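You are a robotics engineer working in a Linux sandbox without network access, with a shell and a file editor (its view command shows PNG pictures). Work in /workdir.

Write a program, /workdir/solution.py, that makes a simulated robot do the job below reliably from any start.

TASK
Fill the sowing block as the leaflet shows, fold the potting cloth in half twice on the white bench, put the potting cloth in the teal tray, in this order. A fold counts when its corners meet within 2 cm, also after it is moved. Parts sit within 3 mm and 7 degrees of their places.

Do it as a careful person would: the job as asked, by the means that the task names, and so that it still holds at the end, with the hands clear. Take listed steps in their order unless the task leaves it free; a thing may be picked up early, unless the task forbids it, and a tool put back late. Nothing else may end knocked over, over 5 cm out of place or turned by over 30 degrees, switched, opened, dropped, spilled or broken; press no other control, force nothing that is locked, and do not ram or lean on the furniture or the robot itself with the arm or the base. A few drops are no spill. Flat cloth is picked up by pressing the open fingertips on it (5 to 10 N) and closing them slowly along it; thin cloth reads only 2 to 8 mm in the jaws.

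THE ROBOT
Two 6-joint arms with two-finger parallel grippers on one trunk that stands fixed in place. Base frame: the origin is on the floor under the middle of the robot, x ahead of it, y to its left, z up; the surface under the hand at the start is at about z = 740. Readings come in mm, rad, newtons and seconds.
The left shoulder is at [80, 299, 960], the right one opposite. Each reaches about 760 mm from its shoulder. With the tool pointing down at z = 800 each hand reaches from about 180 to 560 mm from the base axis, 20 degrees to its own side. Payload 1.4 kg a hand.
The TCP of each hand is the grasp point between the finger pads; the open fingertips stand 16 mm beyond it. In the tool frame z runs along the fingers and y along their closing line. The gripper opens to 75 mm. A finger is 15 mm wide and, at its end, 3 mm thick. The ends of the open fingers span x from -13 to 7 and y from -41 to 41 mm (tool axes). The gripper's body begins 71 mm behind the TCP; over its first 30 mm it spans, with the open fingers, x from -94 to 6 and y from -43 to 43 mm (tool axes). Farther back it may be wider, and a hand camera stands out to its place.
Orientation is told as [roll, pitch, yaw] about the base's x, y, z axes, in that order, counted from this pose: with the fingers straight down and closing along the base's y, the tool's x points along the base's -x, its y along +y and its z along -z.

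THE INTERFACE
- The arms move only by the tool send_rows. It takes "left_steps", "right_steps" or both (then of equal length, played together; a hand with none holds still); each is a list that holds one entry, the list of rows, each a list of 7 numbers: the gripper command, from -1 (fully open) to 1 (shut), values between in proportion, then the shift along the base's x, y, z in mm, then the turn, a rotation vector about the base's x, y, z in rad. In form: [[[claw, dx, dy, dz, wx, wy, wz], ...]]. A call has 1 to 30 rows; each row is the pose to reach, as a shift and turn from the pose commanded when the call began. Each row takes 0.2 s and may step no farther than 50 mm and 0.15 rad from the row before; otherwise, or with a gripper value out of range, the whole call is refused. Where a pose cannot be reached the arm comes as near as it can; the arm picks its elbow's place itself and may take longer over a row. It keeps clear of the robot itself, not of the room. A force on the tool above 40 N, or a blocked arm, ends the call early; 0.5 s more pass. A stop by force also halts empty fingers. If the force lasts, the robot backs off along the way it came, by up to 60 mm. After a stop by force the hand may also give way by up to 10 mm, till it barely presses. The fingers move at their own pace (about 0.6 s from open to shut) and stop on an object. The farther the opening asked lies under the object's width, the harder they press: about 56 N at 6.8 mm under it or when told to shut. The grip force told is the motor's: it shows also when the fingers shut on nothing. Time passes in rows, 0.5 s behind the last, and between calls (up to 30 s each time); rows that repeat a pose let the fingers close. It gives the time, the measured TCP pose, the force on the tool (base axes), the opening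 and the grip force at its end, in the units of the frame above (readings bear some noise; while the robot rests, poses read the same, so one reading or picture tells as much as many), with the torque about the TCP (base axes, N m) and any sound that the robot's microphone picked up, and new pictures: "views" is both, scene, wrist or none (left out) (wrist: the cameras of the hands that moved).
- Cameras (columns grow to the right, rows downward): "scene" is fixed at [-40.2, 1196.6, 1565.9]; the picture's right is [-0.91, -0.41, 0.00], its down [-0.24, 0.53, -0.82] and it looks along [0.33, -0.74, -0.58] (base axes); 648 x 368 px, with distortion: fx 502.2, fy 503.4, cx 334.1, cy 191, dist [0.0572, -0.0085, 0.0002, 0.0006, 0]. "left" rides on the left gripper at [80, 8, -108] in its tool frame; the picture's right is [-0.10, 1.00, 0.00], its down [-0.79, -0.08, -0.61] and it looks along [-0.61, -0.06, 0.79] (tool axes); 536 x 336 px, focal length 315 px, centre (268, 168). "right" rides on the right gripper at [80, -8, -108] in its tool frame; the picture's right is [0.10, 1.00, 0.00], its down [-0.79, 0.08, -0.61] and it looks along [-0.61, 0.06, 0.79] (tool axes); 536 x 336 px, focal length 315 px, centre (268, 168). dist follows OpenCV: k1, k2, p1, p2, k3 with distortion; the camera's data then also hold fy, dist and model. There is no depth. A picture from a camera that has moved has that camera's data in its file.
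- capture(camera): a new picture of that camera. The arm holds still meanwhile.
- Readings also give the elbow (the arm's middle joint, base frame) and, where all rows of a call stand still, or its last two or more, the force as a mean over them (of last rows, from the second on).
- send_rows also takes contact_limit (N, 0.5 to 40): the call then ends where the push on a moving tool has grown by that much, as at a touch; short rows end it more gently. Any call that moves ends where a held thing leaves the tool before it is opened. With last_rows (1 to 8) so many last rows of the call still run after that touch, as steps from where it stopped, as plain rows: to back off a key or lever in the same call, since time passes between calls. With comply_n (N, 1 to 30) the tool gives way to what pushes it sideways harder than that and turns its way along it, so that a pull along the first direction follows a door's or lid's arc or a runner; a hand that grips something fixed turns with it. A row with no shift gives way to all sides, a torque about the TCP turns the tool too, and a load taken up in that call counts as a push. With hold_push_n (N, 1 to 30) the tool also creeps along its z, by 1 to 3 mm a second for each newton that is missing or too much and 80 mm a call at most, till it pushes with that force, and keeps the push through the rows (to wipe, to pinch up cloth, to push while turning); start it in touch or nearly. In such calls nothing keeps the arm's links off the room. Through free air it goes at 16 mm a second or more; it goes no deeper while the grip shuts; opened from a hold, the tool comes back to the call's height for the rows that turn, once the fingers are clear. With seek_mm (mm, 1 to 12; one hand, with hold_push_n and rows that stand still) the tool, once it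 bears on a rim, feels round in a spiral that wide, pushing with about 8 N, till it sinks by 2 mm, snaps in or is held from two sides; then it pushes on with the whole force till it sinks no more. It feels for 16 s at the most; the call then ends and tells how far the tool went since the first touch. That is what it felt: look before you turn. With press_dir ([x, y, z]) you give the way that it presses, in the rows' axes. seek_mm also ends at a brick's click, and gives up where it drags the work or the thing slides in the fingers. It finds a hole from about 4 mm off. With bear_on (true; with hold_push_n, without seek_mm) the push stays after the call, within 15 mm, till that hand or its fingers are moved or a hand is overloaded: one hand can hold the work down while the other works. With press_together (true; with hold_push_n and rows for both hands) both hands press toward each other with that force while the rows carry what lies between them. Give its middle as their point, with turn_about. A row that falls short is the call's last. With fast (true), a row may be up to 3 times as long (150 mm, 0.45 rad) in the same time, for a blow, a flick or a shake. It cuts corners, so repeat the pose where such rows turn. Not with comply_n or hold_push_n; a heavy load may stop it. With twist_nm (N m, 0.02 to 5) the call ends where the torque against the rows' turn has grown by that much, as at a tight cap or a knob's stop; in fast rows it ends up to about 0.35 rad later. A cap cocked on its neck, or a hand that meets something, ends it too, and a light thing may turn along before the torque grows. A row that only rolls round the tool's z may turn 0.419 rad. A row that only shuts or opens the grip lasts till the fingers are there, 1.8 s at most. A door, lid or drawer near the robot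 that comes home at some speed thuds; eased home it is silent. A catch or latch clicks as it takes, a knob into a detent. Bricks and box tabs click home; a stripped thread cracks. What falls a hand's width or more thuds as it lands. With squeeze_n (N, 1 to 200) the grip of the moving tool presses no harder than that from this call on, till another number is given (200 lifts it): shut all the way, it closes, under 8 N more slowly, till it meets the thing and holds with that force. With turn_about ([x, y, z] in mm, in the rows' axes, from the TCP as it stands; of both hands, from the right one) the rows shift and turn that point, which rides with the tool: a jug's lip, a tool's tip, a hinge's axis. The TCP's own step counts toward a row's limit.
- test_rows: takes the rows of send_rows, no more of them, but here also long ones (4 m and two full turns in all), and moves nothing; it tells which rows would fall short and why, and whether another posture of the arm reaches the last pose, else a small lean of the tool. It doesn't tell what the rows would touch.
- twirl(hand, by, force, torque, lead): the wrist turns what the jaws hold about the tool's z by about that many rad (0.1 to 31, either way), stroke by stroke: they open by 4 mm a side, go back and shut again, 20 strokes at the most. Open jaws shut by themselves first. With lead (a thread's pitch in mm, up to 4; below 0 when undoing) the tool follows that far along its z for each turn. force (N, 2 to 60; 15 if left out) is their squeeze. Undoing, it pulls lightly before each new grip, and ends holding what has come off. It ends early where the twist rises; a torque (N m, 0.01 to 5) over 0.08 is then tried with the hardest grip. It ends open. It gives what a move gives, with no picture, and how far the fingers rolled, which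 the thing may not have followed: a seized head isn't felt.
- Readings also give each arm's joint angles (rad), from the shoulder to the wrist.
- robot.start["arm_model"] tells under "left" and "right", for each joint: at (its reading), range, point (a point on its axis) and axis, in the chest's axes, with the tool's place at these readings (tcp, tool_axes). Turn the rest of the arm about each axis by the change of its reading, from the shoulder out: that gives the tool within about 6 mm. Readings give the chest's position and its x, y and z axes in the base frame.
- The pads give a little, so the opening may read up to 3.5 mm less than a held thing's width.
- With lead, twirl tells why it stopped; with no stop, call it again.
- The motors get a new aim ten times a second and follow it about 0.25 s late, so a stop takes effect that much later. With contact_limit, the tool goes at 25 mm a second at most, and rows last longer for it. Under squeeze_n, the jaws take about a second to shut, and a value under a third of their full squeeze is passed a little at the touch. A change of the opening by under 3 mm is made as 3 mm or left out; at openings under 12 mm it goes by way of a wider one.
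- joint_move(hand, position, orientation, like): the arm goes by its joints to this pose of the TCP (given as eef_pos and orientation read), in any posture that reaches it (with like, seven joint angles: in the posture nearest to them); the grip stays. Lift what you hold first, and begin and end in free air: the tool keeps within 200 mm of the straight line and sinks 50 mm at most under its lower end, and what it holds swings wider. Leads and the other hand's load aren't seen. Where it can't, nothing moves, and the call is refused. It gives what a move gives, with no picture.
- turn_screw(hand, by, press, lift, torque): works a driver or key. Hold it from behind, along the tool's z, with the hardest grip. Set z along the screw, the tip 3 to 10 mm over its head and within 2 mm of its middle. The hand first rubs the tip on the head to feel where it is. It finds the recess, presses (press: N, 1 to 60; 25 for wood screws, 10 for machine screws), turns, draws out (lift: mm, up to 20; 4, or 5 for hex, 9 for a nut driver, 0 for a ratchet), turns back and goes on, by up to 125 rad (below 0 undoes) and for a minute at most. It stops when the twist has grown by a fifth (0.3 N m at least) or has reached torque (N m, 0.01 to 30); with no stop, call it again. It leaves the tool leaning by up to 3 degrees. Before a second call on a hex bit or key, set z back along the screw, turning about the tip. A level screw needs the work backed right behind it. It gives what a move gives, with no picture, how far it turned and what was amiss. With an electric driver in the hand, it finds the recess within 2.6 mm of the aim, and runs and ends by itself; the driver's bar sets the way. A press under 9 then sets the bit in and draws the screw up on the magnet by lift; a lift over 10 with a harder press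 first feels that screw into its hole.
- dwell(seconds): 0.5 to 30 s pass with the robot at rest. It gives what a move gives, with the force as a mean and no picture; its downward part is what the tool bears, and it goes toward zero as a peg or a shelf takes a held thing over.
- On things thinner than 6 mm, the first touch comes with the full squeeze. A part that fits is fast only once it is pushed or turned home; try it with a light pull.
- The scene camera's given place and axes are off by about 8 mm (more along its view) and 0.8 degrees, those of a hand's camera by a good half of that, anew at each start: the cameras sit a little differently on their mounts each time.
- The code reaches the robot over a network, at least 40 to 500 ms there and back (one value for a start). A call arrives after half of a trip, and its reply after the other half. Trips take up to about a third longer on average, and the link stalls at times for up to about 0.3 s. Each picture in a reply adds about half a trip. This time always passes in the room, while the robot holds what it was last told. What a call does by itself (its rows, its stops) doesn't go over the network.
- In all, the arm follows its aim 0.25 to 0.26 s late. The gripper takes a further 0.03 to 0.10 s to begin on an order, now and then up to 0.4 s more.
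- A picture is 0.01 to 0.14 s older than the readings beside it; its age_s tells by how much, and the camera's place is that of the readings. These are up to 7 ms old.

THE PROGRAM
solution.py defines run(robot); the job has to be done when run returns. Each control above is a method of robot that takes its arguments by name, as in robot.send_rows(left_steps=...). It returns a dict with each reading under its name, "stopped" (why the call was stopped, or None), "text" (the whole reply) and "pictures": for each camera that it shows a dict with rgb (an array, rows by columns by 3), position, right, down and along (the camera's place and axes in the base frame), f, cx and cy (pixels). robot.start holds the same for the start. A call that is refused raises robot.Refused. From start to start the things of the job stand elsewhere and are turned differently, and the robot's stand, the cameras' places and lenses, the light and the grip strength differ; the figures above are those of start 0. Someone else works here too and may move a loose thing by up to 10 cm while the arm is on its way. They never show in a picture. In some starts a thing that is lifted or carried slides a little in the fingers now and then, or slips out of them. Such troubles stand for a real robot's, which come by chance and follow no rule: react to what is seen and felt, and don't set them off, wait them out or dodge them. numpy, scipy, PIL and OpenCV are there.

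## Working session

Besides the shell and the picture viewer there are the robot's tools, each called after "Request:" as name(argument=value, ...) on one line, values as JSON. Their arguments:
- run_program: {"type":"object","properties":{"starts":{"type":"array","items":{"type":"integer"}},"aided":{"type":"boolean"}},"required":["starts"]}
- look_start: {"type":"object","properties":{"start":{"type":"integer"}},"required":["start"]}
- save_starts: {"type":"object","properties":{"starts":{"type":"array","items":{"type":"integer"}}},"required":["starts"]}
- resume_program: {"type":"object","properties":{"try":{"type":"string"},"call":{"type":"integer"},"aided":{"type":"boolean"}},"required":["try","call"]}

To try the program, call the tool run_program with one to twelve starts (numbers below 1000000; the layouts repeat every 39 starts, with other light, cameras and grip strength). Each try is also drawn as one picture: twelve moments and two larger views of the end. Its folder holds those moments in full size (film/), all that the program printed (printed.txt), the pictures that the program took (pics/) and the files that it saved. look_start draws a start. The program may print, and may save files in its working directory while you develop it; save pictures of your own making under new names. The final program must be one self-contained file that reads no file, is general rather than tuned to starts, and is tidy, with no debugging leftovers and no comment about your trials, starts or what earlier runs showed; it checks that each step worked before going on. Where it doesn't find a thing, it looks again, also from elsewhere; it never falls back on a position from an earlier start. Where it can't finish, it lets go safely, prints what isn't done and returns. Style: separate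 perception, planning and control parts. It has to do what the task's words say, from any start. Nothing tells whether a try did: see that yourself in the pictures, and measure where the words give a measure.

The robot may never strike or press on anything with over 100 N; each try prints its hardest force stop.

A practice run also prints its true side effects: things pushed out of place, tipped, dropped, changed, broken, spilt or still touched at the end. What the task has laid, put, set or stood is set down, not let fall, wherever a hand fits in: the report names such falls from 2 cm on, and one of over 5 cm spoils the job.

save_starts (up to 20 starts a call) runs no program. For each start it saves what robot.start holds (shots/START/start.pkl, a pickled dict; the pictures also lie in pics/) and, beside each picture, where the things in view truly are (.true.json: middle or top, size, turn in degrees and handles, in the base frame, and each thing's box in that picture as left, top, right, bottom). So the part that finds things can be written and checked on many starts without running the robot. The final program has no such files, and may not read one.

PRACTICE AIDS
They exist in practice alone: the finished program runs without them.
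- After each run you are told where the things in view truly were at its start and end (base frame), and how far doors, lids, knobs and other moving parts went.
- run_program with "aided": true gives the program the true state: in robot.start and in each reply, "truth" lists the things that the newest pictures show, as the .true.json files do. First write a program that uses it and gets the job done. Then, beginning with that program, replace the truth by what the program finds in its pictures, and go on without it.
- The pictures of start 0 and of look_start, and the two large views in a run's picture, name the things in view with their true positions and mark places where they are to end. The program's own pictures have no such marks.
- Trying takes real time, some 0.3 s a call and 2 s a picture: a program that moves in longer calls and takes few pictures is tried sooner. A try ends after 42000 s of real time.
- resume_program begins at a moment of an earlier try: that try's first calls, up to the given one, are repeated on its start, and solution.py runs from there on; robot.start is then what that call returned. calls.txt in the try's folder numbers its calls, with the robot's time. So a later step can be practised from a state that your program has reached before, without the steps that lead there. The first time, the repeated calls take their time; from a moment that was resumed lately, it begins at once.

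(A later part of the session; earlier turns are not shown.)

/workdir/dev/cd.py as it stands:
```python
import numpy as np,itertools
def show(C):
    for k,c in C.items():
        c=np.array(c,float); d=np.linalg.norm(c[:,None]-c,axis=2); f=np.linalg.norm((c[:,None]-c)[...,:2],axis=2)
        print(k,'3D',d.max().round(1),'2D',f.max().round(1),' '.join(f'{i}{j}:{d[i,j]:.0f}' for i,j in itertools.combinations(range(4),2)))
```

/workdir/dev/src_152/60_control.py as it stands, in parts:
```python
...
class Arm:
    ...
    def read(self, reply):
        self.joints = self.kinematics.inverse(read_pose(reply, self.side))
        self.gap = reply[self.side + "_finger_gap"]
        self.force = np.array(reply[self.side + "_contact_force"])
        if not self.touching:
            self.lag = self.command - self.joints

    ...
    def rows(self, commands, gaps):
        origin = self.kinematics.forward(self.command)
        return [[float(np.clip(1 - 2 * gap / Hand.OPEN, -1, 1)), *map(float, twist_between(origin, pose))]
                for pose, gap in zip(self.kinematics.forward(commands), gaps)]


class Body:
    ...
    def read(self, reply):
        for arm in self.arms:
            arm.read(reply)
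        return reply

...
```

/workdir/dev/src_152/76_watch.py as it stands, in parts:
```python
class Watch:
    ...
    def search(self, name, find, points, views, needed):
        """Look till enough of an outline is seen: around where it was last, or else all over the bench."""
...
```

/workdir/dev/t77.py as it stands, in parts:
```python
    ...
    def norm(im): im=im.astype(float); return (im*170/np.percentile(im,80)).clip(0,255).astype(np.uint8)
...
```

View /workdir/view/a.png

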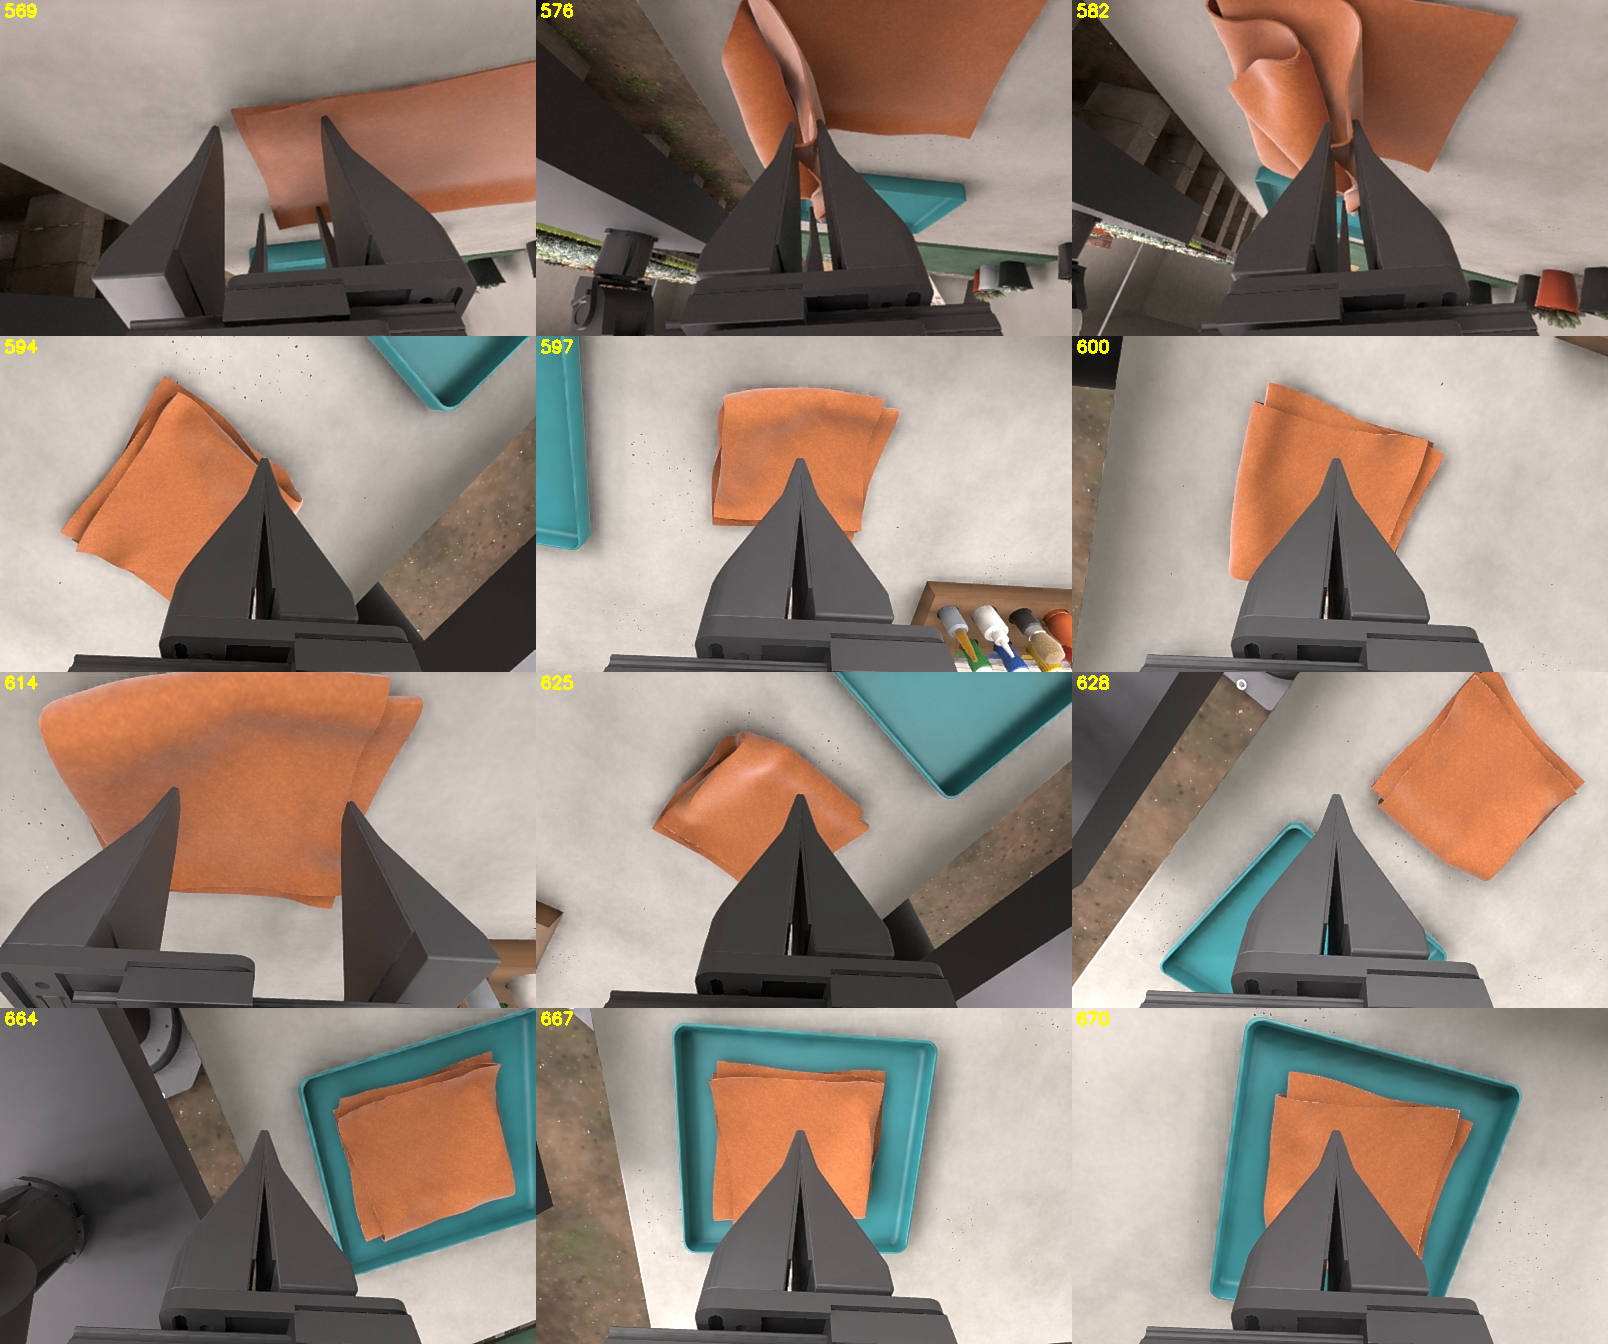

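```bash
cd /workdir/dev; cat u17.py; cat > x20.py <<'EOF'
"""corner offsets (packet frame) at fold / beak / gripped / tray / patted"""
import sys,glob,re,numpy as np
for r in sys.argv[1:]:
  for d in sorted(glob.glob(f'/workdir/runs/{r}_*')):
    try: L=open(d+'/log.txt').read().split('\n')
    except: continue
    out=[]; yaw=None; seen=False; rows=[]
    for l in L:
        m=re.search(r'SHOT (\w+) \d+ ((?:-?\d+,-?\d+,-?\d+ ){4})top (\d+) g ([\d.]+) ([\d.]+)',l)
        if m: rows.append([m[1],np.array([[int(v) for v in c.split(',')] for c in m[2].split()]),float(m[5]),yaw])
        m=re.search(r'search potting cloth \(array\(\[ *(-?[\d.]+) *, *(-?[\d.]+) *, *(-?[\d.]+)',l)
        if m: yaw=float(m[3])
    k=[i for i,x in enumerate(rows) if x[0]=='under']
    if not k: continue
    for tag,C,g,yaw in rows[k[-1]+1:]:
        if tag in('fold','slid','gripped','tray','patted'):
            a=np.radians(yaw); R=np.array([[np.cos(a),np.sin(a),0],[-np.sin(a),np.cos(a),0],[0,0,1]]); D=(C-C[1])@R.T
            sp=np.linalg.norm(C[:,None]-C,axis=2).max()
            out.append(f"{tag[0]}{'(%.0f)'%g if tag=='gripped' else ''} {D[0,0]:.0f}/{D[3,0]:.0f}"+(f' y{D[0,1]:.0f}/{D[3,1]:.0f} z{D[0,2]:.0f}/{D[3,2]:.0f} ={sp:.0f}' if tag=='patted' else ''))
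    print(d.split('/')[-1].replace('_start','_'),'|'.join(out))
EOF
python3 x20.py 130 131 139 140 141
```

```text
"""u17.py RUNS: fold state, number of hauls, end state"""
import re,sys,glob,numpy as np
def rel(line):
    D=np.array([p.split(',') for p in line.split('|')[1].split()],float); return D
for r in sys.argv[1:]:
  for d in sorted(glob.glob(f'/workdir/runs/{r}_start*')):
    try: log=open(d+'/log.txt').read()
    except: continue
    f=re.findall(r'RESULT P fold (\d+) at[^\n]*',log); F=re.findall(r'RESULT P fold[^\n]*',log)
    if not F: continue
    D=rel(F[0]); n=len(re.findall('SHOT-? beak',log)); top=re.findall(r'SHOT fold[^\n]*top (\d+)',log)[-1]
    P=re.findall(r'RESULT P (?:slid|fold)[^\n]*',log.split('SHOT beak')[0]); S=rel(P[-1])
    T=re.findall(r'RESULT P tray[^\n]*',log); e=re.findall(r'SHOT patted \d+ (\S+ \S+ \S+ \S+)',log)
    s=lambda D:' '.join('%3d,%3d'%tuple(D[i]-D[1]) for i in (0,3,2))
    m=''
    if e:
        C=np.array([c.split(',') for c in e[0].split()],float); m='%d'%max(np.linalg.norm(a-b) for a in C for b in C)
    print(d[14:].replace('start',''),'top',top,'c1x %d'%D[1,0],s(D),'|',s(S),'| n',n,'|',s(rel(T[-1])) if T else '','|',m)
130_351 f 1/5|s -1/4|g(1) -1/4|t 3/7|p 5/7 y6/-4 z14/11 =16
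130_364 f -0/3|s -0/4|g(2) -0/4|t 4/6|p 5/6 y3/-3 z12/11 =13
130_366 f 2/6|s 2/6|g(4) 3/7|t 3/6|p 3/6 y5/-4 z12/12 =14
130_368 f -2/4|s -1/3|g(3) -0/3|t 2/4|p 2/4 y8/-1 z15/14 =17
130_372 f 2/6|s 2/5|g(4) 2/5|t 4/7|p 4/7 y3/-2 z12/12 =14
130_375 f 5/9|s 5/9|g(3) 6/9|t 8/10|p 8/10 y0/-5 z13/12 =16
130_377 f -1/4|s -1/3|g(2) -1/4|t 5/8|p 7/8 y1/-7 z12/11 =15
130_383 f 2/4|s 3/4|g(3) 2/4|t 4/7|p 4/7 y5/-2 z14/12 =16
130_390 f 2/4|s 1/3|g(3) 0/3|t 5/7|p 6/7 y7/-3 z13/11 =16
130_395 f 0/5|s -0/5|g(3) 0/4|t 4/6|p 4/6 y5/1 z13/11 =14
130_396 f 4/8|s 5/9|g(2) 6/9|t 5/8|p 5/8 y7/-1 z12/12 =15
131_379 f 6/10|s 5/8|g(5) 5/8|t 3/8|p 3/8 y6/3 z12/7 =14
131_400 f 6/18|s 6/17|g(3) 6/17|t 5/15|p 6/15 y2/-4 z12/5 =16
131_401 f -4/4|s -6/3|g(2) -4/3|t 0/6|p 3/6 y1/-1 z15/9 =15
131_402 f 2/8|s 2/8|g(3) 1/8|t 0/9|p 2/9 y7/0 z13/12 =15
131_404 f -0/5|s -2/5|g(3) -1/6|t 4/6|p 5/6 y5/2 z14/13 =16
131_405 f 1/7|s 1/6|g(3) 2/7|t 6/8|p 6/9 y-1/-7 z14/12 =16
131_406 f -14/1|s -14/-0|g(2) -14/1|t -9/5|p -6/6 y20/13 z10/13 =23
131_408 f 3/6|s 3/6|g(2) 3/6|t 4/7|p 6/8 y5/-4 z13/12 =15
131_409 f 9/14|s 9/13|g(4) 7/11|t 4/9|p 4/9 y1/-3 z13/13 =16
131_410 f 1/5|s -1/4|g(4) -3/4|t -11/-3|p -11/-3 y3/-4 z14/12 =18
131_412 f 3/8|s 0/7|g(4) 1/7|t 3/9|p 4/9 y8/1 z13/4 =16
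131_413 f 2/6|s 2/6|g(4) 2/6|t 4/8|p 5/8 y8/2 z14/12 =17
139_1023 f 1/7|s 1/6|g(3) 2/6|t 2/7|p 2/7 y6/2 z14/11 =16
139_406 f -20/-1|s -21/-0|g(2) -22/-2|t -23/3|p -23/3 y22/14 z5/3 =32
139_414 f 10/16|s 10/15|g(3) 7/15|t 6/13|p 6/13 y4/-12 z13/12 =22
139_415 f 2/6|s 1/4|g(2) 1/4|t 5/9|p 7/10 y6/-3 z14/12 =17
139_416 f 0/6|s 1/6|g(2) 2/7|t 1/8|p 3/8 y7/-1 z13/12 =15
139_417 f -1/3|s -1/3|g(2) -1/3|t 5/6|p 4/6 y-1/-6 z13/13 =16
139_418 f 1/6|s 3/6|g(3) 2/6|t 3/7|p 3/7 y10/-2 z13/12 =17
139_419 f 5/5|s 4/5|g(3) 4/5|t 4/7|p 6/7 y6/-1 z14/12 =17
139_421 f 3/7|s 1/7|g(2) 1/7|t 3/8|p 4/8 y6/-1 z14/7 =16
139_422 f 3/12|s 4/12|g(3) 5/12|t 4/11|p 3/10 y9/2 z11/8 =14
139_423 f 4/8|s 4/8|g(3) -1/7|t 1/6|p 5/8 y5/-3 z13/12 =15
139_424 f 4/10|s 2/9|g(2) 2/9|t -2/10|p 1/10 y7/-2 z13/5 =15
140_425 f 1/3|s 1/2|g(4) 2/3|t 1/5|p 3/6 y9/3 z13/13 =16
140_426 f -0/4|s -2/3|g(2) -2/3|t 2/5|p 2/5 y7/2 z13/13 =15
140_427 f -89/15|s -97/15|g(3) -94/14|t 9/12|p 9/13 y-4/-1 z12/9 =16
140_439 f 4/16|s 2/15|g(2) 2/15|t 1/15|p 2/15 y8/2 z13/5 =16
140_440 f -1/4|s -2/3|g(2) -2/3|t 0/6|p 2/6 y7/-0 z14/12 =16
140_441 f 2/6|s 4/6|g(3) 3/5|t 5/9|p 6/9 y4/-1 z13/12 =15
140_442 f -2/4|s -1/5|g(4) -1/5|t 1/7|p 2/7 y9/2 z12/11 =15
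140_443 f 8/13|s 7/13|g(3) 5/11|t 5/10|p 9/13 y5/-4 z13/11 =18
140_444 f 6/9|s 5/9|g(3) 6/9|t 4/7|p 5/7 y0/-7 z13/12 =16
140_446 f 2/5|s 2/5|g(3) 2/5|t 4/6|p 4/5 y7/3 z13/12 =15
140_447 f 2/3|s 1/2|g(3) 1/3|t 4/5|p 4/6 y6/2 z14/12 =16
141_428 f 3/6|s 3/6|g(3) 3/6|t 1/7|p 4/7 y10/3 z14/12 =17
141_429 f -2/1|s -5/-0|g(2) -5/0|t -26/-3|p -27/-3 y16/-4 z14/15 =35
141_430 f 8/6|s 4/5|g(2) 4/5|t 7/9|p 8/9 y1/-6 z14/12 =16
141_431 f -13/6|s -14/6|g(4) -14/6|t -4/9|p -1/9 y6/-2 z15/12 =16
141_432 f -1/2|s -1/2|g(2) -2/2|t 3/6|p 4/6 y9/-1 z12/12 =16
141_433 f -3/1|s -3/1|g(2) -3/1|t 1/5|p 3/5 y6/-2 z13/11 =14
141_434 f 2/5|s 2/4|g(4) 3/5|t 5/8|p 6/8 y6/1 z12/11 =15
141_435 f -19/-1|s -20/-2|g(2) -20/-2|t -4/3|p -4/4 y8/1 z5/10 =12
141_436 f 1/5|s -1/4|g(2) 0/5|t 2/7|p 3/7 y9/-1 z12/12 =16
141_437 f -25/-24
141_438 f 1/3|s 0/3|g(3) 0/3|t 3/7|p 4/8 y8/2 z13/11 =16
141_445 f -0/6|s 1/6|g(2) 1/6|t 4/11|p 5/11 y4/-3 z14/4 =16
```

```bash
cd /workdir/dev; cat > x21.py <<'EOF'
"""stage by stage: c2-c1 and c3-c0 along the strip"""
import sys,glob,re,numpy as np
T=[]
for r in sys.argv[1:]:
  for d in sorted(glob.glob(f'/workdir/runs/{r}_*')):
    try: L=open(d+'/log.txt').read().split('\n')
    except: continue
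    yaw=None; rows=[]
    for l in L:
        m=re.search(r'SHOT (\w+) \d+ ((?:-?\d+,-?\d+,-?\d+ ){4})top (\d+) g ([\d.]+) ([\d.]+)',l)
        if m: rows.append([m[1],np.array([[int(v) for v in c.split(',')] for c in m[2].split()]),float(m[4]),float(m[5]),yaw])
        m=re.search(r'search potting cloth \(array\(\[ *(-?[\d.]+) *, *(-?[\d.]+) *, *(-?[\d.]+)',l)
        if m: yaw=float(m[3])
    tags=[x[0] for x in rows]
    if 'patted' not in tags: continue
    def strip(C):
        u=(C[1]+C[2]-C[0]-C[3])[:2]; u=u/np.linalg.norm(u); return (C[2]-C[1])[:2]@u,-(C[3]-C[0])[:2]@u
    def pack(x):
        a=np.radians(x[4]); u=np.array([np.cos(a),np.sin(a),0]); C=x[1]; return (C[2]-C[1])@u,(C[3]-C[0])@u
    f=[i for i,t in enumerate(tags) if t=='fold']
    n=int(d.split('start')[1]); P=rows[tags.index('patted')]
    T.append([n%39,*strip(rows[f[0]][1]),*strip(rows[tags.index('press')][1]),*pack(rows[f[-1]]),*pack(P),rows[tags.index('pinched')][2],rows[tags.index('gripped')][3],P[1][3,2]-P[1][1,2]])
T=np.array(T); np.set_printoptions(precision=1,suppress=True,linewidth=200)
print('layout | fold1 c21 c30 | press | fold2 | end | gapL | haul gap | z3')
print('median',np.median(T,0)); print('p10',np.percentile(T,10,0)); print('p90',np.percentile(T,90,0))
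print(T[T[:,8]>7].round(0).astype(int))
EOF
python3 x21.py 130 131 139 140 141
```

```text
layout | fold1 c21 c30 | press | fold2 | end | gapL | haul gap | z3
median [16.   4.  -5.   3.9 -5.2  3.6  4.3  4.   3.5  4.1  2.7 12. ]
p10 [ 3.6  2.1 -6.9  2.4 -6.9  1.8  2.   2.2  1.4  3.4  1.8  6.2]
p90 [32.4  6.  -3.   5.8 -4.   5.  12.1  6.   8.7  7.6  3.7 13. ]
[[10  7 -7  6 -7  5 12  6  9  8  3  5]
 [16  4 -5  5 -5 -3 15 -1 11  5  2 13]
 [20  5 -6  4 -6  4  4  2  9  7  4 12]
 [16  5 -5  5 -5 -2 20  0 26  2  2  3]
 [24  5 -4  5 -4  3  6  4  8  5  3 12]
 [34  5 -6  6 -7  4  6  3  9  4  2  5]
 [10  5 -7  6 -6  5 12  6 12  3  2  5]
 [ 0  3 -4  3 -5  3  4  2 24  4  2 15]
 [ 2  3 -3  2 -4  2 19  4 10  4  4 12]
 [ 6  5 -8  5 -9  4 19  4  8  2  2 10]]
```

```bash
cd /workdir/dev; sed -e "s/    if 'patted' not in tags: continue/    if 'pinched' not in tags: continue/" -e "s/P=rows\[tags.index('patted')\]/P=rows[tags.index('patted')] if 'patted' in tags else rows[f[-1]]/" x21.py | sed '/    T.append/,$d' > x22.py; cat >> x22.py <<'EOF'
    sp=lambda C:np.linalg.norm(C[:,None]-C,axis=2).max()
    a,b=strip(rows[tags.index('press')][1]); T.append([(a-b)/2,b,sp(P[1]),n,tags.count('beak')])
T=np.array(sorted(T))
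for lo,hi in((-9,3),(3,4),(4,5),(5,6),(6,20)):
    S=T[(T[:,0]>=lo)&(T[:,0]<hi)]; print(lo,hi,len(S),'median %.1f'%np.median(S[:,2]),' '.join('%d'%round(x[2])+'*'*int(x[4]>1) for x in S))
EOF
python3 x22.py 119 120 130 131 139 140 141
```

```text
-9 3 4 median 16.0 16 16 16 17
3 4 14 median 15.6 15 16 17 15 15* 34* 16 17 15 14 35* 14 16 15
4 5 33 median 15.9 17 15 15 16 17 16 16 14* 15* 18 22 17 17 13 16 16 21 44 15 17 16 17 16 16 15 14 16 16 14 16 32* 16 18*
5 6 21 median 15.5 14 15* 16 23* 17 15 16 17 15 15 14 16 15 14 15 17 15 19 16 16 16*
6 20 8 median 15.3 16 15 16 15 16 16 12 14
```

```bash
cd /workdir; cmp solution.py dev/final_152.py && echo same
```

```text
same
```

Request:
run_program(starts=[1048,1049,1050,1051,1052,1053,1054,1055,1056,1057,1058,1059], aided=false)

```text
start 1048: the program ran to its end; ended at 1506 s after 720 calls; force stops 0; side effects: none; picture: runs/154_start1048/film.png
truly, at the start (base frame, mm): sowing block middle [552.0, 298.0, 754.0], turned -108.0 degrees; red seed tube middle [350.0, 113.0, 769.0], turned -55.0 degrees; yellow seed tube middle [346.0, 356.0, 769.0], turned 138.0 degrees; blue seed tube middle [270.0, 115.0, 769.0], turned 20.0 degrees; green seed tube middle [519.0, 120.0, 769.0], turned 120.0 degrees; purple seed tube middle [293.0, 182.0, 769.0], turned 92.0 degrees; soil tamper middle [260.0, 336.0, 775.0], turned 61.0 degrees; dust blower middle [286.0, 239.0, 782.0], turned 53.0 degrees; leaf brush middle [413.0, 127.0, 781.0], turned -17.0 degrees; dropper bottle middle [404.0, 401.0, 780.0], turned 161.0 degrees; seedling dibber middle [260.0, 394.0, 784.0], turned -57.0 degrees; potting cloth middle [470.0, -95.0, 741.0], its own corners [[288.0, 67.0, 742.0], [300.0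, -257.0, 741.0], [643.0, -250.0, 741.0], [630.0, 73.0, 741.0]], 100% lying open; white bench top [548.0, -50.0, 740.0], turned -90.0 degrees; teal tray top [488.0, -444.0, 744.0], turned -73.0 degrees
truly, at the end (base frame, mm): sowing block middle [552.0, 298.0, 754.0], turned -108.0 degrees; red seed tube middle [612.0, 386.0, 779.0], turned -33.0 degrees; green seed tube middle [565.0, 241.0, 779.0], turned -165.0 degrees; purple seed tube middle [549.0, 192.0, 779.0], turned 127.0 degrees; soil tamper middle [555.0, 403.0, 785.0], turned 124.0 degrees; dust blower middle [539.0, 357.0, 792.0], turned 114.0 degrees; dropper bottle middle [507.0, 258.0, 790.0], turned -161.0 degrees; seedling dibber middle [491.0, 211.0, 794.0], turned -123.0 degrees; potting cloth middle [491.0, -450.0, 749.0], its own corners [[392.0, -396.0, 758.0], [396.0, -402.0, 745.0], [394.0, -397.0, 747.0], [396.0, -392.0, 756.0]], 27% lying open; white bench top [548.0, -50.0, 740.0], turned -90.0 degrees; teal tray top [488.0, -444.0, 744.0], turned -73.0 degrees; teal tray middle [488.0, -444.0, 752.0], turned -73.0 degrees; black point tile middle [251.0, 856.0, 766.0], turned -90.0 degrees
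Done: the block is filled, and the cloth lies in the tray, folded twice.

start 1049: the program ran to its end; ended at 1122 s after 617 calls; force stops 0; side effects: none; picture: runs/154_start1049/film.png
truly, at the start (base frame, mm): sowing block middle [615.0, 282.0, 754.0], turned -87.0 degrees; red seed tube middle [407.0, 166.0, 769.0], turned -108.0 degrees; yellow seed tube middle [448.0, 335.0, 769.0], turned 117.0 degrees; blue seed tube middle [468.0, 280.0, 769.0], turned -165.0 degrees; green seed tube middle [422.0, 436.0, 769.0], turned -95.0 degrees; purple seed tube middle [386.0, 319.0, 769.0], turned -21.0 degrees; soil tamper middle [352.0, 211.0, 775.0], turned 78.0 degrees; dust blower middle [475.0, 445.0, 782.0], turned 37.0 degrees; leaf brush middle [506.0, 139.0, 781.0], turned 80.0 degrees; dropper bottle middle [451.0, 113.0, 780.0], turned 25.0 degrees; seedling dibber middle [455.0, 224.0, 784.0], turned 104.0 degrees; potting cloth middle [503.0, -105.0, 741.0], its own corners [[317.0, 51.0, 742.0], [338.0, -272.0, 741.0], [680.0, -256.0, 741.0], [659.0, 67.0, 741.0]], 100% lying open; white bench top [648.0, -50.0, 740.0], turned -90.0 degrees; teal tray top [643.0, -395.0, 744.0], turned -97.0 degrees; black point tile middle [351.0, 856.0, 766.0], turned -90.0 degrees
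truly, at the end (base frame, mm): sowing block middle [615.0, 282.0, 754.0], turned -87.0 degrees; red seed tube middle [641.0, 385.0, 779.0], turned -87.0 degrees; yellow seed tube middle [643.0, 334.0, 779.0], turned 106.0 degrees; blue seed tube middle [646.0, 284.0, 779.0], turned -164.0 degrees; green seed tube middle [649.0, 233.0, 779.0], turned -103.0 degrees; purple seed tube middle [651.0, 181.0, 779.0], turned -26.0 degrees; soil tamper middle [580.0, 382.0, 785.0], turned 115.0 degrees; dust blower middle [583.0, 332.0, 792.0], turned 21.0 degrees; leaf brush middle [585.0, 281.0, 791.0], turned 38.0 degrees; dropper bottle middle [589.0, 229.0, 790.0], turned -47.0 degrees; seedling dibber middle [590.0, 178.0, 794.0], turned 103.0 degrees; potting cloth middle [639.0, -399.0, 749.0], its own corners [[568.0, -311.0, 758.0], [570.0, -320.0, 745.0], [570.0, -314.0, 747.0], [577.0, -300.0, 752.0]], 27% lying open; white bench top [648.0, -50.0, 740.0], turned -90.0 degrees; teal tray top [643.0, -395.0, 744.0], turned -97.0 degrees
Done: the block is filled, and the cloth lies in the tray, folded twice.

start 1050: the program ran to its end; ended at 1421 s after 706 calls; force stops 0; side effects: none; picture: runs/154_start1050/film.png
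truly, at the start (base frame, mm): sowing block middle [524.0, 271.0, 754.0], turned -84.0 degrees; red seed tube middle [383.0, 399.0, 769.0], turned -159.0 degrees; yellow seed tube middle [320.0, 288.0, 769.0], turned 5.0 degrees; blue seed tube middle [409.0, 105.0, 769.0], turned -79.0 degrees; green seed tube middle [193.0, 143.0, 769.0], turned 104.0 degrees; purple seed tube middle [233.0, 201.0, 769.0], turned 11.0 degrees; soil tamper middle [316.0, 351.0, 775.0], turned -52.0 degrees; dust blower middle [383.0, 463.0, 782.0], turned -12.0 degrees; leaf brush middle [327.0, 168.0, 781.0], turned 36.0 degrees; dropper bottle middle [381.0, 204.0, 780.0], turned 161.0 degrees; seedling dibber middle [255.0, 285.0, 784.0], turned -66.0 degrees; potting cloth middle [371.0, -94.0, 741.0], its own corners [[182.0, 59.0, 742.0], [209.0, -263.0, 741.0], [551.0, -241.0, 741.0], [524.0, 82.0, 741.0]], 100% lying open; white bench top [498.0, -50.0, 740.0], turned -90.0 degrees
truly, at the end (base frame, mm): sowing block middle [524.0, 271.0, 754.0], turned -84.0 degrees; red seed tube middle [544.0, 376.0, 779.0], turned -117.0 degrees; yellow seed tube middle [549.0, 325.0, 779.0], turned 110.0 degrees; blue seed tube middle [554.0, 275.0, 779.0], turned -53.0 degrees; soil tamper middle [484.0, 370.0, 785.0], turned -16.0 degrees; dust blower middle [489.0, 319.0, 792.0], turned -26.0 degrees; leaf brush middle [493.0, 269.0, 791.0], turned -12.0 degrees; potting cloth middle [341.0, -426.0, 749.0], its own corners [[244.0, -366.0, 759.0], [251.0, -369.0, 745.0], [248.0, -365.0, 747.0], [251.0, -362.0, 756.0]], 27% lying open; teal tray top [344.0, -428.0, 744.0], turned -83.0 degrees; teal tray middle [344.0, -428.0, 752.0], turned -83.0 degrees
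Done: the block is filled, and the cloth lies in the tray, folded twice.

start 1051: the program ran to its end; ended at 1076 s after 604 calls; force stops 0; side effects: none; picture: runs/154_start1051/film.png
truly, at the start (base frame, mm): sowing block middle [576.0, 251.0, 754.0], turned -100.0 degrees; red seed tube middle [450.0, 265.0, 769.0], turned 115.0 degrees; yellow seed tube middle [321.0, 118.0, 769.0], turned -106.0 degrees; blue seed tube middle [338.0, 189.0, 769.0], turned -131.0 degrees; green seed tube middle [401.0, 112.0, 769.0], turned 33.0 degrees; purple seed tube middle [263.0, 215.0, 769.0], turned -99.0 degrees; soil tamper middle [563.0, 439.0, 775.0], turned 41.0 degrees; dust blower middle [442.0, 178.0, 782.0], turned 168.0 degrees; leaf brush middle [391.0, 241.0, 781.0], turned 97.0 degrees; dropper bottle middle [444.0, 347.0, 780.0], turned -24.0 degrees; seedling dibber middle [355.0, 326.0, 784.0], turned 140.0 degrees; potting cloth middle [446.0, -93.0, 741.0], its own corners [[258.0, 62.0, 742.0], [282.0, -261.0, 741.0], [625.0, -242.0, 741.0], [601.0, 81.0, 741.0]], 100% lying open; white bench top [548.0, -50.0, 740.0], turned -90.0 degrees; teal tray top [513.0, -425.0, 744.0], turned -58.0 degrees
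truly, at the end (base frame, mm): sowing block middle [576.0, 251.0, 754.0], turned -100.0 degrees; red seed tube middle [624.0, 347.0, 779.0], turned 145.0 degrees; yellow seed tube middle [616.0, 296.0, 779.0], turned -42.0 degrees; blue seed tube middle [607.0, 246.0, 779.0], turned -115.0 degrees; green seed tube middle [597.0, 196.0, 779.0], turned 50.0 degrees; purple seed tube middle [588.0, 145.0, 779.0], turned -42.0 degrees; soil tamper middle [565.0, 358.0, 785.0], turned 52.0 degrees; dust blower middle [556.0, 307.0, 792.0], turned -174.0 degrees; leaf brush middle [547.0, 256.0, 791.0], turned 171.0 degrees; dropper bottle middle [538.0, 207.0, 790.0], turned 27.0 degrees; seedling dibber middle [528.0, 157.0, 794.0], turned 118.0 degrees; potting cloth middle [513.0, -424.0, 749.0], its own corners [[404.0, -395.0, 758.0], [410.0, -400.0, 745.0], [407.0, -396.0, 747.0], [413.0, -389.0, 756.0]], 26% lying open; white bench top [548.0, -50.0, 740.0], turned -90.0 degrees; teal tray top [513.0, -425.0, 744.0], turned -58.0 degrees; teal tray middle [513.0, -425.0, 752.0], turned -58.0 degrees
Done: the block is filled, and the cloth lies in the tray, folded twice.

start 1052: the program ran to its end; ended at 1229 s after 604 calls; force stops 0; side effects: none; picture: runs/154_start1052/film.png
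truly, at the start (base frame, mm): sowing block middle [637.0, 417.0, 754.0], turned -99.0 degrees; red seed tube middle [459.0, 276.0, 769.0], turned -59.0 degrees; yellow seed tube middle [335.0, 236.0, 769.0], turned -31.0 degrees; blue seed tube middle [480.0, 399.0, 769.0], turned 23.0 degrees; green seed tube middle [419.0, 175.0, 769.0], turned 8.0 degrees; purple seed tube middle [473.0, 458.0, 769.0], turned 39.0 degrees; soil tamper middle [399.0, 267.0, 775.0], turned -106.0 degrees; dust blower middle [390.0, 547.0, 782.0], turned -163.0 degrees; leaf brush middle [562.0, 173.0, 781.0], turned -5.0 degrees; dropper bottle middle [334.0, 450.0, 780.0], turned 123.0 degrees; seedling dibber middle [323.0, 158.0, 784.0], turned -140.0 degrees; potting cloth middle [488.0, -31.0, 741.0], its own corners [[305.0, 130.0, 742.0], [319.0, -194.0, 741.0], [662.0, -185.0, 741.0], [648.0, 139.0, 741.0]], 100% lying open; white bench top [598.0, 0.0, 740.0], turned -90.0 degrees; teal tray top [565.0, -406.0, 744.0], turned -94.0 degrees
truly, at the end (base frame, mm): sowing block middle [637.0, 417.0, 754.0], turned -99.0 degrees; red seed tube middle [682.0, 514.0, 779.0], turned 13.0 degrees; yellow seed tube middle [674.0, 463.0, 779.0], turned 7.0 degrees; blue seed tube middle [666.0, 413.0, 779.0], turned 21.0 degrees; green seed tube middle [659.0, 362.0, 779.0], turned 23.0 degrees; purple seed tube middle [652.0, 313.0, 779.0], turned 10.0 degrees; soil tamper middle [623.0, 523.0, 785.0], turned -99.0 degrees; dust blower middle [615.0, 473.0, 792.0], turned 177.0 degrees; leaf brush middle [608.0, 422.0, 791.0], turned 73.0 degrees; dropper bottle middle [599.0, 373.0, 790.0], turned 141.0 degrees; seedling dibber middle [591.0, 321.0, 794.0], turned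 -109.0 degrees; potting cloth middle [563.0, -404.0, 749.0], its own corners [[488.0, -318.0, 758.0], [494.0, -324.0, 745.0], [494.0, -319.0, 747.0], [494.0, -317.0, 756.0]], 27% lying open; white bench top [598.0, 0.0, 740.0], turned -90.0 degrees; teal tray top [565.0, -406.0, 744.0], turned -94.0 degrees; teal tray middle [565.0, -406.0, 752.0], turned -94.0 degrees
Done: the block is filled, and the cloth lies in the tray, folded twice.

start 1053: the program ran to its end; ended at 1215 s after 626 calls; force stops 0; side effects: none; picture: runs/154_start1053/film.png
truly, at the start (base frame, mm): sowing block middle [530.0, 283.0, 754.0], turned -99.0 degrees; red seed tube middle [191.0, 462.0, 769.0], turned -167.0 degrees; yellow seed tube middle [397.0, 317.0, 769.0], turned -154.0 degrees; blue seed tube middle [355.0, 449.0, 769.0], turned -170.0 degrees; green seed tube middle [283.0, 448.0, 769.0], turned 57.0 degrees; purple seed tube middle [215.0, 168.0, 769.0], turned -139.0 degrees; soil tamper middle [362.0, 390.0, 775.0], turned -76.0 degrees; dust blower middle [307.0, 318.0, 782.0], turned -17.0 degrees; leaf brush middle [243.0, 263.0, 781.0], turned 118.0 degrees; dropper bottle middle [183.0, 348.0, 780.0], turned -24.0 degrees; seedling dibber middle [330.0, 560.0, 784.0], turned -169.0 degrees; potting cloth middle [420.0, -24.0, 741.0], its own corners [[226.0, 123.0, 742.0], [262.0, -198.0, 741.0], [603.0, -166.0, 741.0], [563.0, 148.0, 756.0]], 100% lying open; white bench top [498.0, 0.0, 740.0], turned -90.0 degrees; teal tray top [461.0, -373.0, 744.0], turned -58.0 degrees
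truly, at the end (base frame, mm): sowing block middle [530.0, 283.0, 754.0], turned -99.0 degrees; red seed tube middle [576.0, 379.0, 779.0], turned -100.0 degrees; yellow seed tube middle [569.0, 329.0, 779.0], turned -104.0 degrees; blue seed tube middle [561.0, 279.0, 779.0], turned 131.0 degrees; green seed tube middle [553.0, 229.0, 779.0], turned -5.0 degrees; purple seed tube middle [545.0, 179.0, 779.0], turned 137.0 degrees; soil tamper middle [516.0, 389.0, 785.0], turned -73.0 degrees; dust blower middle [510.0, 338.0, 792.0], turned -6.0 degrees; leaf brush middle [502.0, 288.0, 791.0], turned -101.0 degrees; dropper bottle middle [494.0, 237.0, 790.0], turned -114.0 degrees; seedling dibber middle [485.0, 188.0, 794.0], turned 132.0 degrees; potting cloth middle [457.0, -373.0, 750.0], its own corners [[347.0, -354.0, 757.0], [351.0, -356.0, 745.0], [348.0, -353.0, 747.0], [352.0, -347.0, 756.0]], 26% lying open; white bench top [498.0, 0.0, 740.0], turned -90.0 degrees; teal tray top [461.0, -373.0, 744.0], turned -58.0 degrees; teal tray middle [461.0, -373.0, 752.0], turned -58.0 degrees
Done: the block is filled, and the cloth lies in the tray, folded twice.

start 1054: the program ran to its end; ended at 1101 s after 630 calls; force stops 0; side effects: none; picture: runs/154_start1054/film.png
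truly, at the start (base frame, mm): sowing block middle [525.0, 223.0, 754.0], turned -90.0 degrees; red seed tube middle [415.0, 220.0, 769.0], turned -65.0 degrees; yellow seed tube middle [254.0, 227.0, 769.0], turned -5.0 degrees; blue seed tube middle [231.0, 294.0, 769.0], turned 167.0 degrees; green seed tube middle [429.0, 382.0, 769.0], turned -169.0 degrees; purple seed tube middle [333.0, 245.0, 769.0], turned -13.0 degrees; soil tamper middle [321.0, 419.0, 775.0], turned 12.0 degrees; dust blower middle [385.0, 315.0, 782.0], turned -13.0 degrees; leaf brush middle [545.0, 436.0, 781.0], turned 126.0 degrees; dropper bottle middle [351.0, 147.0, 780.0], turned 141.0 degrees; seedling dibber middle [301.0, 297.0, 784.0], turned -159.0 degrees; potting cloth middle [402.0, -83.0, 741.0], its own corners [[241.0, 99.0, 742.0], [214.0, -223.0, 741.0], [556.0, -257.0, 741.0], [582.0, 65.0, 741.0]], 100% lying open; white bench top [548.0, -50.0, 740.0], turned -90.0 degrees
truly, at the end (base frame, mm): sowing block middle [525.0, 223.0, 754.0], turned -90.0 degrees; red seed tube middle [555.0, 325.0, 779.0], turned 10.0 degrees; yellow seed tube middle [556.0, 274.0, 779.0], turned 122.0 degrees; blue seed tube middle [556.0, 223.0, 779.0], turned 80.0 degrees; green seed tube middle [556.0, 171.0, 779.0], turned 104.0 degrees; purple seed tube middle [557.0, 120.0, 779.0], turned -11.0 degrees; soil tamper middle [494.0, 324.0, 785.0], turned 21.0 degrees; dust blower middle [496.0, 273.0, 792.0], turned -19.0 degrees; leaf brush middle [496.0, 223.0, 791.0], turned 40.0 degrees; dropper bottle middle [495.0, 171.0, 790.0], turned 82.0 degrees; seedling dibber middle [495.0, 121.0, 794.0], turned -141.0 degrees; potting cloth middle [499.0, -463.0, 750.0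], its own corners [[397.0, -410.0, 759.0], [407.0, -414.0, 745.0], [404.0, -412.0, 747.0], [404.0, -404.0, 757.0]], 27% lying open; white bench top [548.0, -50.0, 740.0], turned -90.0 degrees; teal tray top [492.0, -460.0, 744.0], turned -71.0 degrees; teal tray middle [492.0, -460.0, 752.0], turned -71.0 degrees
Done: the block is filled, and the cloth lies in the tray, folded twice.

start 1055: the program ran to its end; ended at 1096 s after 621 calls; force stops 0; side effects: none; picture: runs/154_start1055/film.png
truly, at the start (base frame, mm): sowing block middle [602.0, 335.0, 754.0], turned -88.0 degrees; red seed tube middle [461.0, 261.0, 769.0], turned 18.0 degrees; yellow seed tube middle [381.0, 247.0, 769.0], turned -112.0 degrees; blue seed tube middle [480.0, 395.0, 769.0], turned -179.0 degrees; green seed tube middle [518.0, 515.0, 769.0], turned -113.0 degrees; purple seed tube middle [424.0, 319.0, 769.0], turned -180.0 degrees; soil tamper middle [424.0, 428.0, 775.0], turned -5.0 degrees; dust blower middle [399.0, 518.0, 782.0], turned 89.0 degrees; leaf brush middle [368.0, 426.0, 781.0], turned -34.0 degrees; dropper bottle middle [464.0, 210.0, 780.0], turned 21.0 degrees; seedling dibber middle [325.0, 114.0, 784.0], turned -52.0 degrees; potting cloth middle [538.0, 19.0, 741.0], its own corners [[355.0, 180.0, 742.0], [369.0, -144.0, 741.0], [712.0, -135.0, 741.0], [698.0, 189.0, 741.0]], 100% lying open; white bench top [648.0, 50.0, 740.0], turned -90.0 degrees; teal tray top [562.0, -343.0, 744.0], turned -69.0 degrees
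truly, at the end (base frame, mm): sowing block middle [602.0, 335.0, 754.0], turned -88.0 degrees; red seed tube middle [630.0, 438.0, 779.0], turned 97.0 degrees; yellow seed tube middle [631.0, 386.0, 779.0], turned -103.0 degrees; blue seed tube middle [633.0, 335.0, 779.0], turned -179.0 degrees; green seed tube middle [634.0, 285.0, 779.0], turned -130.0 degrees; purple seed tube middle [636.0, 234.0, 779.0], turned 170.0 degrees; soil tamper middle [568.0, 436.0, 785.0], turned 3.0 degrees; dust blower middle [572.0, 385.0, 792.0], turned 65.0 degrees; leaf brush middle [572.0, 334.0, 791.0], turned -122.0 degrees; dropper bottle middle [575.0, 284.0, 790.0], turned 92.0 degrees; seedling dibber middle [575.0, 232.0, 794.0], turned -24.0 degrees; potting cloth middle [562.0, -343.0, 749.0], its own corners [[463.0, -297.0, 760.0], [466.0, -299.0, 745.0], [463.0, -295.0, 747.0], [466.0, -291.0, 757.0]], 27% lying open; white bench top [648.0, 50.0, 740.0], turned -90.0 degrees; teal tray top [562.0, -343.0, 744.0], turned -69.0 degrees; teal tray middle [562.0, -343.0, 752.0], turned -69.0 degrees
Done: the block is filled, and the cloth lies in the tray, folded twice.

start 1056: the program ran to its end; ended at 1042 s after 623 calls; force stops 0; side effects: none; picture: runs/154_start1056/film.png
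truly, at the start (base frame, mm): sowing block middle [620.0, 237.0, 754.0], turned -78.0 degrees; red seed tube middle [362.0, 106.0, 769.0], turned 5.0 degrees; yellow seed tube middle [404.0, 225.0, 769.0], turned 6.0 degrees; blue seed tube middle [446.0, 348.0, 769.0], turned -156.0 degrees; green seed tube middle [444.0, 278.0, 769.0], turned -95.0 degrees; purple seed tube middle [445.0, 454.0, 769.0], turned -73.0 degrees; soil tamper middle [346.0, 217.0, 775.0], turned -75.0 degrees; dust blower middle [454.0, 172.0, 782.0], turned -94.0 degrees; leaf brush middle [466.0, 86.0, 781.0], turned 8.0 degrees; dropper bottle middle [316.0, 311.0, 780.0], turned -7.0 degrees; seedling dibber middle [342.0, 430.0, 784.0], turned 23.0 degrees; potting cloth middle [522.0, -131.0, 741.0], its own corners [[336.0, 26.0, 742.0], [357.0, -297.0, 741.0], [699.0, -281.0, 741.0], [679.0, 42.0, 741.0]], 100% lying open; white bench top [598.0, -100.0, 740.0], turned -90.0 degrees; teal tray top [581.0, -505.0, 744.0], turned -109.0 degrees; green pound tile middle [301.0, 867.0, 766.0], turned -96.0 degrees; price rail middle [370.0, 890.0, 753.0], turned -90.0 degrees
truly, at the end (base frame, mm): sowing block middle [620.0, 237.0, 754.0], turned -78.0 degrees; red seed tube middle [629.0, 342.0, 779.0], turned 42.0 degrees; yellow seed tube middle [640.0, 293.0, 779.0], turned 18.0 degrees; blue seed tube middle [651.0, 243.0, 779.0], turned -158.0 degrees; green seed tube middle [661.0, 193.0, 779.0], turned -142.0 degrees; purple seed tube middle [671.0, 142.0, 779.0], turned -119.0 degrees; soil tamper middle [569.0, 330.0, 785.0], turned -15.0 degrees; dust blower middle [581.0, 279.0, 792.0], turned -77.0 degrees; leaf brush middle [591.0, 231.0, 791.0], turned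 -22.0 degrees; dropper bottle middle [603.0, 180.0, 790.0], turned -101.0 degrees; seedling dibber middle [612.0, 131.0, 794.0], turned -29.0 degrees; potting cloth middle [580.0, -504.0, 749.0], its own corners [[528.0, -403.0, 749.0], [535.0, -409.0, 745.0], [537.0, -402.0, 747.0], [537.0, -400.0, 749.0]], 27% lying open; white bench top [598.0, -100.0, 740.0], turned -90.0 degrees; teal tray top [581.0, -505.0, 744.0], turned -109.0 degrees; teal tray middle [581.0, -505.0, 752.0], turned -109.0 degrees; green pound tile middle [301.0, 867.0, 766.0], turned -96.0 degrees
Done: the block is filled, and the cloth lies in the tray, folded twice.

start 1057: the program ran to its end; ended at 1073 s after 635 calls; force stops 0; side effects: none; picture: runs/154_start1057/film.png
truly, at the start (base frame, mm): sowing block middle [640.0, 317.0, 754.0], turned 103.0 degrees; red seed tube middle [322.0, 334.0, 769.0], turned -155.0 degrees; yellow seed tube middle [511.0, 337.0, 769.0], turned -98.0 degrees; blue seed tube middle [417.0, 260.0, 769.0], turned -171.0 degrees; green seed tube middle [488.0, 155.0, 769.0], turned 128.0 degrees; purple seed tube middle [367.0, 372.0, 769.0], turned -169.0 degrees; soil tamper middle [490.0, 445.0, 775.0], turned -178.0 degrees; dust blower middle [432.0, 391.0, 782.0], turned -17.0 degrees; leaf brush middle [383.0, 324.0, 781.0], turned 15.0 degrees; dropper bottle middle [510.0, 256.0, 780.0], turned -64.0 degrees; seedling dibber middle [381.0, 465.0, 784.0], turned -51.0 degrees; potting cloth middle [552.0, -37.0, 741.0], its own corners [[358.0, 109.0, 742.0], [396.0, -212.0, 741.0], [737.0, -177.0, 741.0], [699.0, 144.0, 741.0]], 100% lying open; white bench top [648.0, 0.0, 740.0], turned -90.0 degrees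; teal tray top [618.0, -393.0, 744.0], turned -75.0 degrees
truly, at the end (base frame, mm): sowing block middle [640.0, 317.0, 754.0], turned 103.0 degrees; red seed tube middle [633.0, 210.0, 779.0], turned 109.0 degrees; yellow seed tube middle [623.0, 260.0, 779.0], turned -117.0 degrees; blue seed tube middle [611.0, 309.0, 779.0], turned -144.0 degrees; green seed tube middle [600.0, 359.0, 779.0], turned 152.0 degrees; purple seed tube middle [589.0, 410.0, 779.0], turned 99.0 degrees; soil tamper middle [692.0, 224.0, 785.0], turned 166.0 degrees; dust blower middle [680.0, 273.0, 792.0], turned -4.0 degrees; leaf brush middle [668.0, 323.0, 791.0], turned 13.0 degrees; dropper bottle middle [658.0, 373.0, 790.0], turned -42.0 degrees; seedling dibber middle [646.0, 422.0, 794.0], turned -67.0 degrees; potting cloth middle [623.0, -391.0, 749.0], its own corners [[527.0, -327.0, 758.0], [535.0, -330.0, 745.0], [534.0, -327.0, 747.0], [535.0, -323.0, 757.0]], 26% lying open; white bench top [648.0, 0.0, 740.0], turned -90.0 degrees; teal tray top [618.0, -393.0, 744.0], turned -75.0 degrees; teal tray middle [618.0, -393.0, 752.0], turned -75.0 degrees
Done: the block is filled, and the cloth lies in the tray, folded twice.

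start 1058: the program ran to its end; ended at 1184 s after 651 calls; force stops 0; side effects: none; picture: runs/154_start1058/film.png
truly, at the start (base frame, mm): sowing block middle [552.0, 247.0, 754.0], turned -92.0 degrees; red seed tube middle [434.0, 128.0, 769.0], turned 61.0 degrees; yellow seed tube middle [655.0, 185.0, 769.0], turned 112.0 degrees; blue seed tube middle [374.0, 401.0, 769.0], turned 175.0 degrees; green seed tube middle [414.0, 239.0, 769.0], turned 2.0 degrees; purple seed tube middle [431.0, 354.0, 769.0], turned 33.0 degrees; soil tamper middle [368.0, 122.0, 775.0], turned 123.0 degrees; dust blower middle [323.0, 227.0, 782.0], turned -148.0 degrees; leaf brush middle [313.0, 382.0, 781.0], turned 122.0 degrees; dropper bottle middle [304.0, 125.0, 780.0], turned -137.0 degrees; seedling dibber middle [524.0, 418.0, 784.0], turned -65.0 degrees; potting cloth middle [533.0, -92.0, 741.0], its own corners [[353.0, 71.0, 742.0], [362.0, -252.0, 741.0], [705.0, -248.0, 741.0], [695.0, 75.0, 741.0]], 100% lying open; white bench top [598.0, -50.0, 740.0], turned -90.0 degrees; teal tray top [561.0, -403.0, 744.0], turned -100.0 degrees
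truly, at the end (base frame, mm): sowing block middle [552.0, 247.0, 754.0], turned -92.0 degrees; red seed tube middle [587.0, 348.0, 779.0], turned 121.0 degrees; dropper bottle middle [520.0, 196.0, 790.0], turned -23.0 degrees; seedling dibber middle [518.0, 147.0, 794.0], turned -139.0 degrees; potting cloth middle [557.0, -407.0, 749.0], its own corners [[482.0, -320.0, 757.0], [489.0, -325.0, 745.0], [489.0, -319.0, 747.0], [490.0, -318.0, 756.0]], 26% lying open; teal tray top [561.0, -403.0, 744.0], turned -100.0 degrees; teal tray middle [561.0, -403.0, 752.0], turned -100.0 degrees
Done: the block is filled, and the cloth lies in the tray, folded twice.

start 1059: the program ran to its end; ended at 1344 s after 636 calls; force stops 0; side effects: none; picture: runs/154_start1059/film.png
truly, at the start (base frame, mm): sowing block middle [507.0, 291.0, 754.0], turned 82.0 degrees; red seed tube middle [374.0, 280.0, 769.0], turned -150.0 degrees; yellow seed tube middle [202.0, 419.0, 769.0], turned -90.0 degrees; blue seed tube middle [238.0, 252.0, 769.0], turned 122.0 degrees; green seed tube middle [447.0, 540.0, 769.0], turned 35.0 degrees; purple seed tube middle [292.0, 488.0, 769.0], turned -60.0 degrees; soil tamper middle [458.0, 467.0, 775.0], turned 24.0 degrees; dust blower middle [205.0, 484.0, 782.0], turned 3.0 degrees; leaf brush middle [390.0, 346.0, 781.0], turned -120.0 degrees; dropper bottle middle [319.0, 289.0, 780.0], turned 119.0 degrees; seedling dibber middle [331.0, 183.0, 784.0], turned -120.0 degrees; potting cloth middle [368.0, -44.0, 741.0], its own corners [[191.0, 123.0, 742.0], [193.0, -200.0, 741.0], [536.0, -204.0, 741.0], [534.0, 119.0, 741.0]], 100% lying open; white bench top [498.0, 0.0, 740.0], turned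 -90.0 degrees
truly, at the end (base frame, mm): sowing block middle [507.0, 291.0, 754.0], turned 82.0 degrees; red seed tube middle [465.0, 194.0, 779.0], turned 159.0 degrees; yellow seed tube middle [470.0, 244.0, 779.0], turned -158.0 degrees; blue seed tube middle [478.0, 295.0, 779.0], turned 166.0 degrees; soil tamper middle [522.0, 185.0, 785.0], turned -32.0 degrees; dust blower middle [529.0, 237.0, 792.0], turned -16.0 degrees; seedling dibber middle [550.0, 387.0, 794.0], turned -87.0 degrees; potting cloth middle [456.0, -382.0, 750.0], its own corners [[393.0, -289.0, 758.0], [397.0, -294.0, 745.0], [394.0, -290.0, 747.0], [401.0, -289.0, 757.0]], 26% lying open; teal tray top [467.0, -382.0, 744.0], turned -116.0 degrees; teal tray middle [467.0, -382.0, 752.0], turned -116.0 degrees
Done: the block is filled, and the cloth lies in the tray, folded twice.
```

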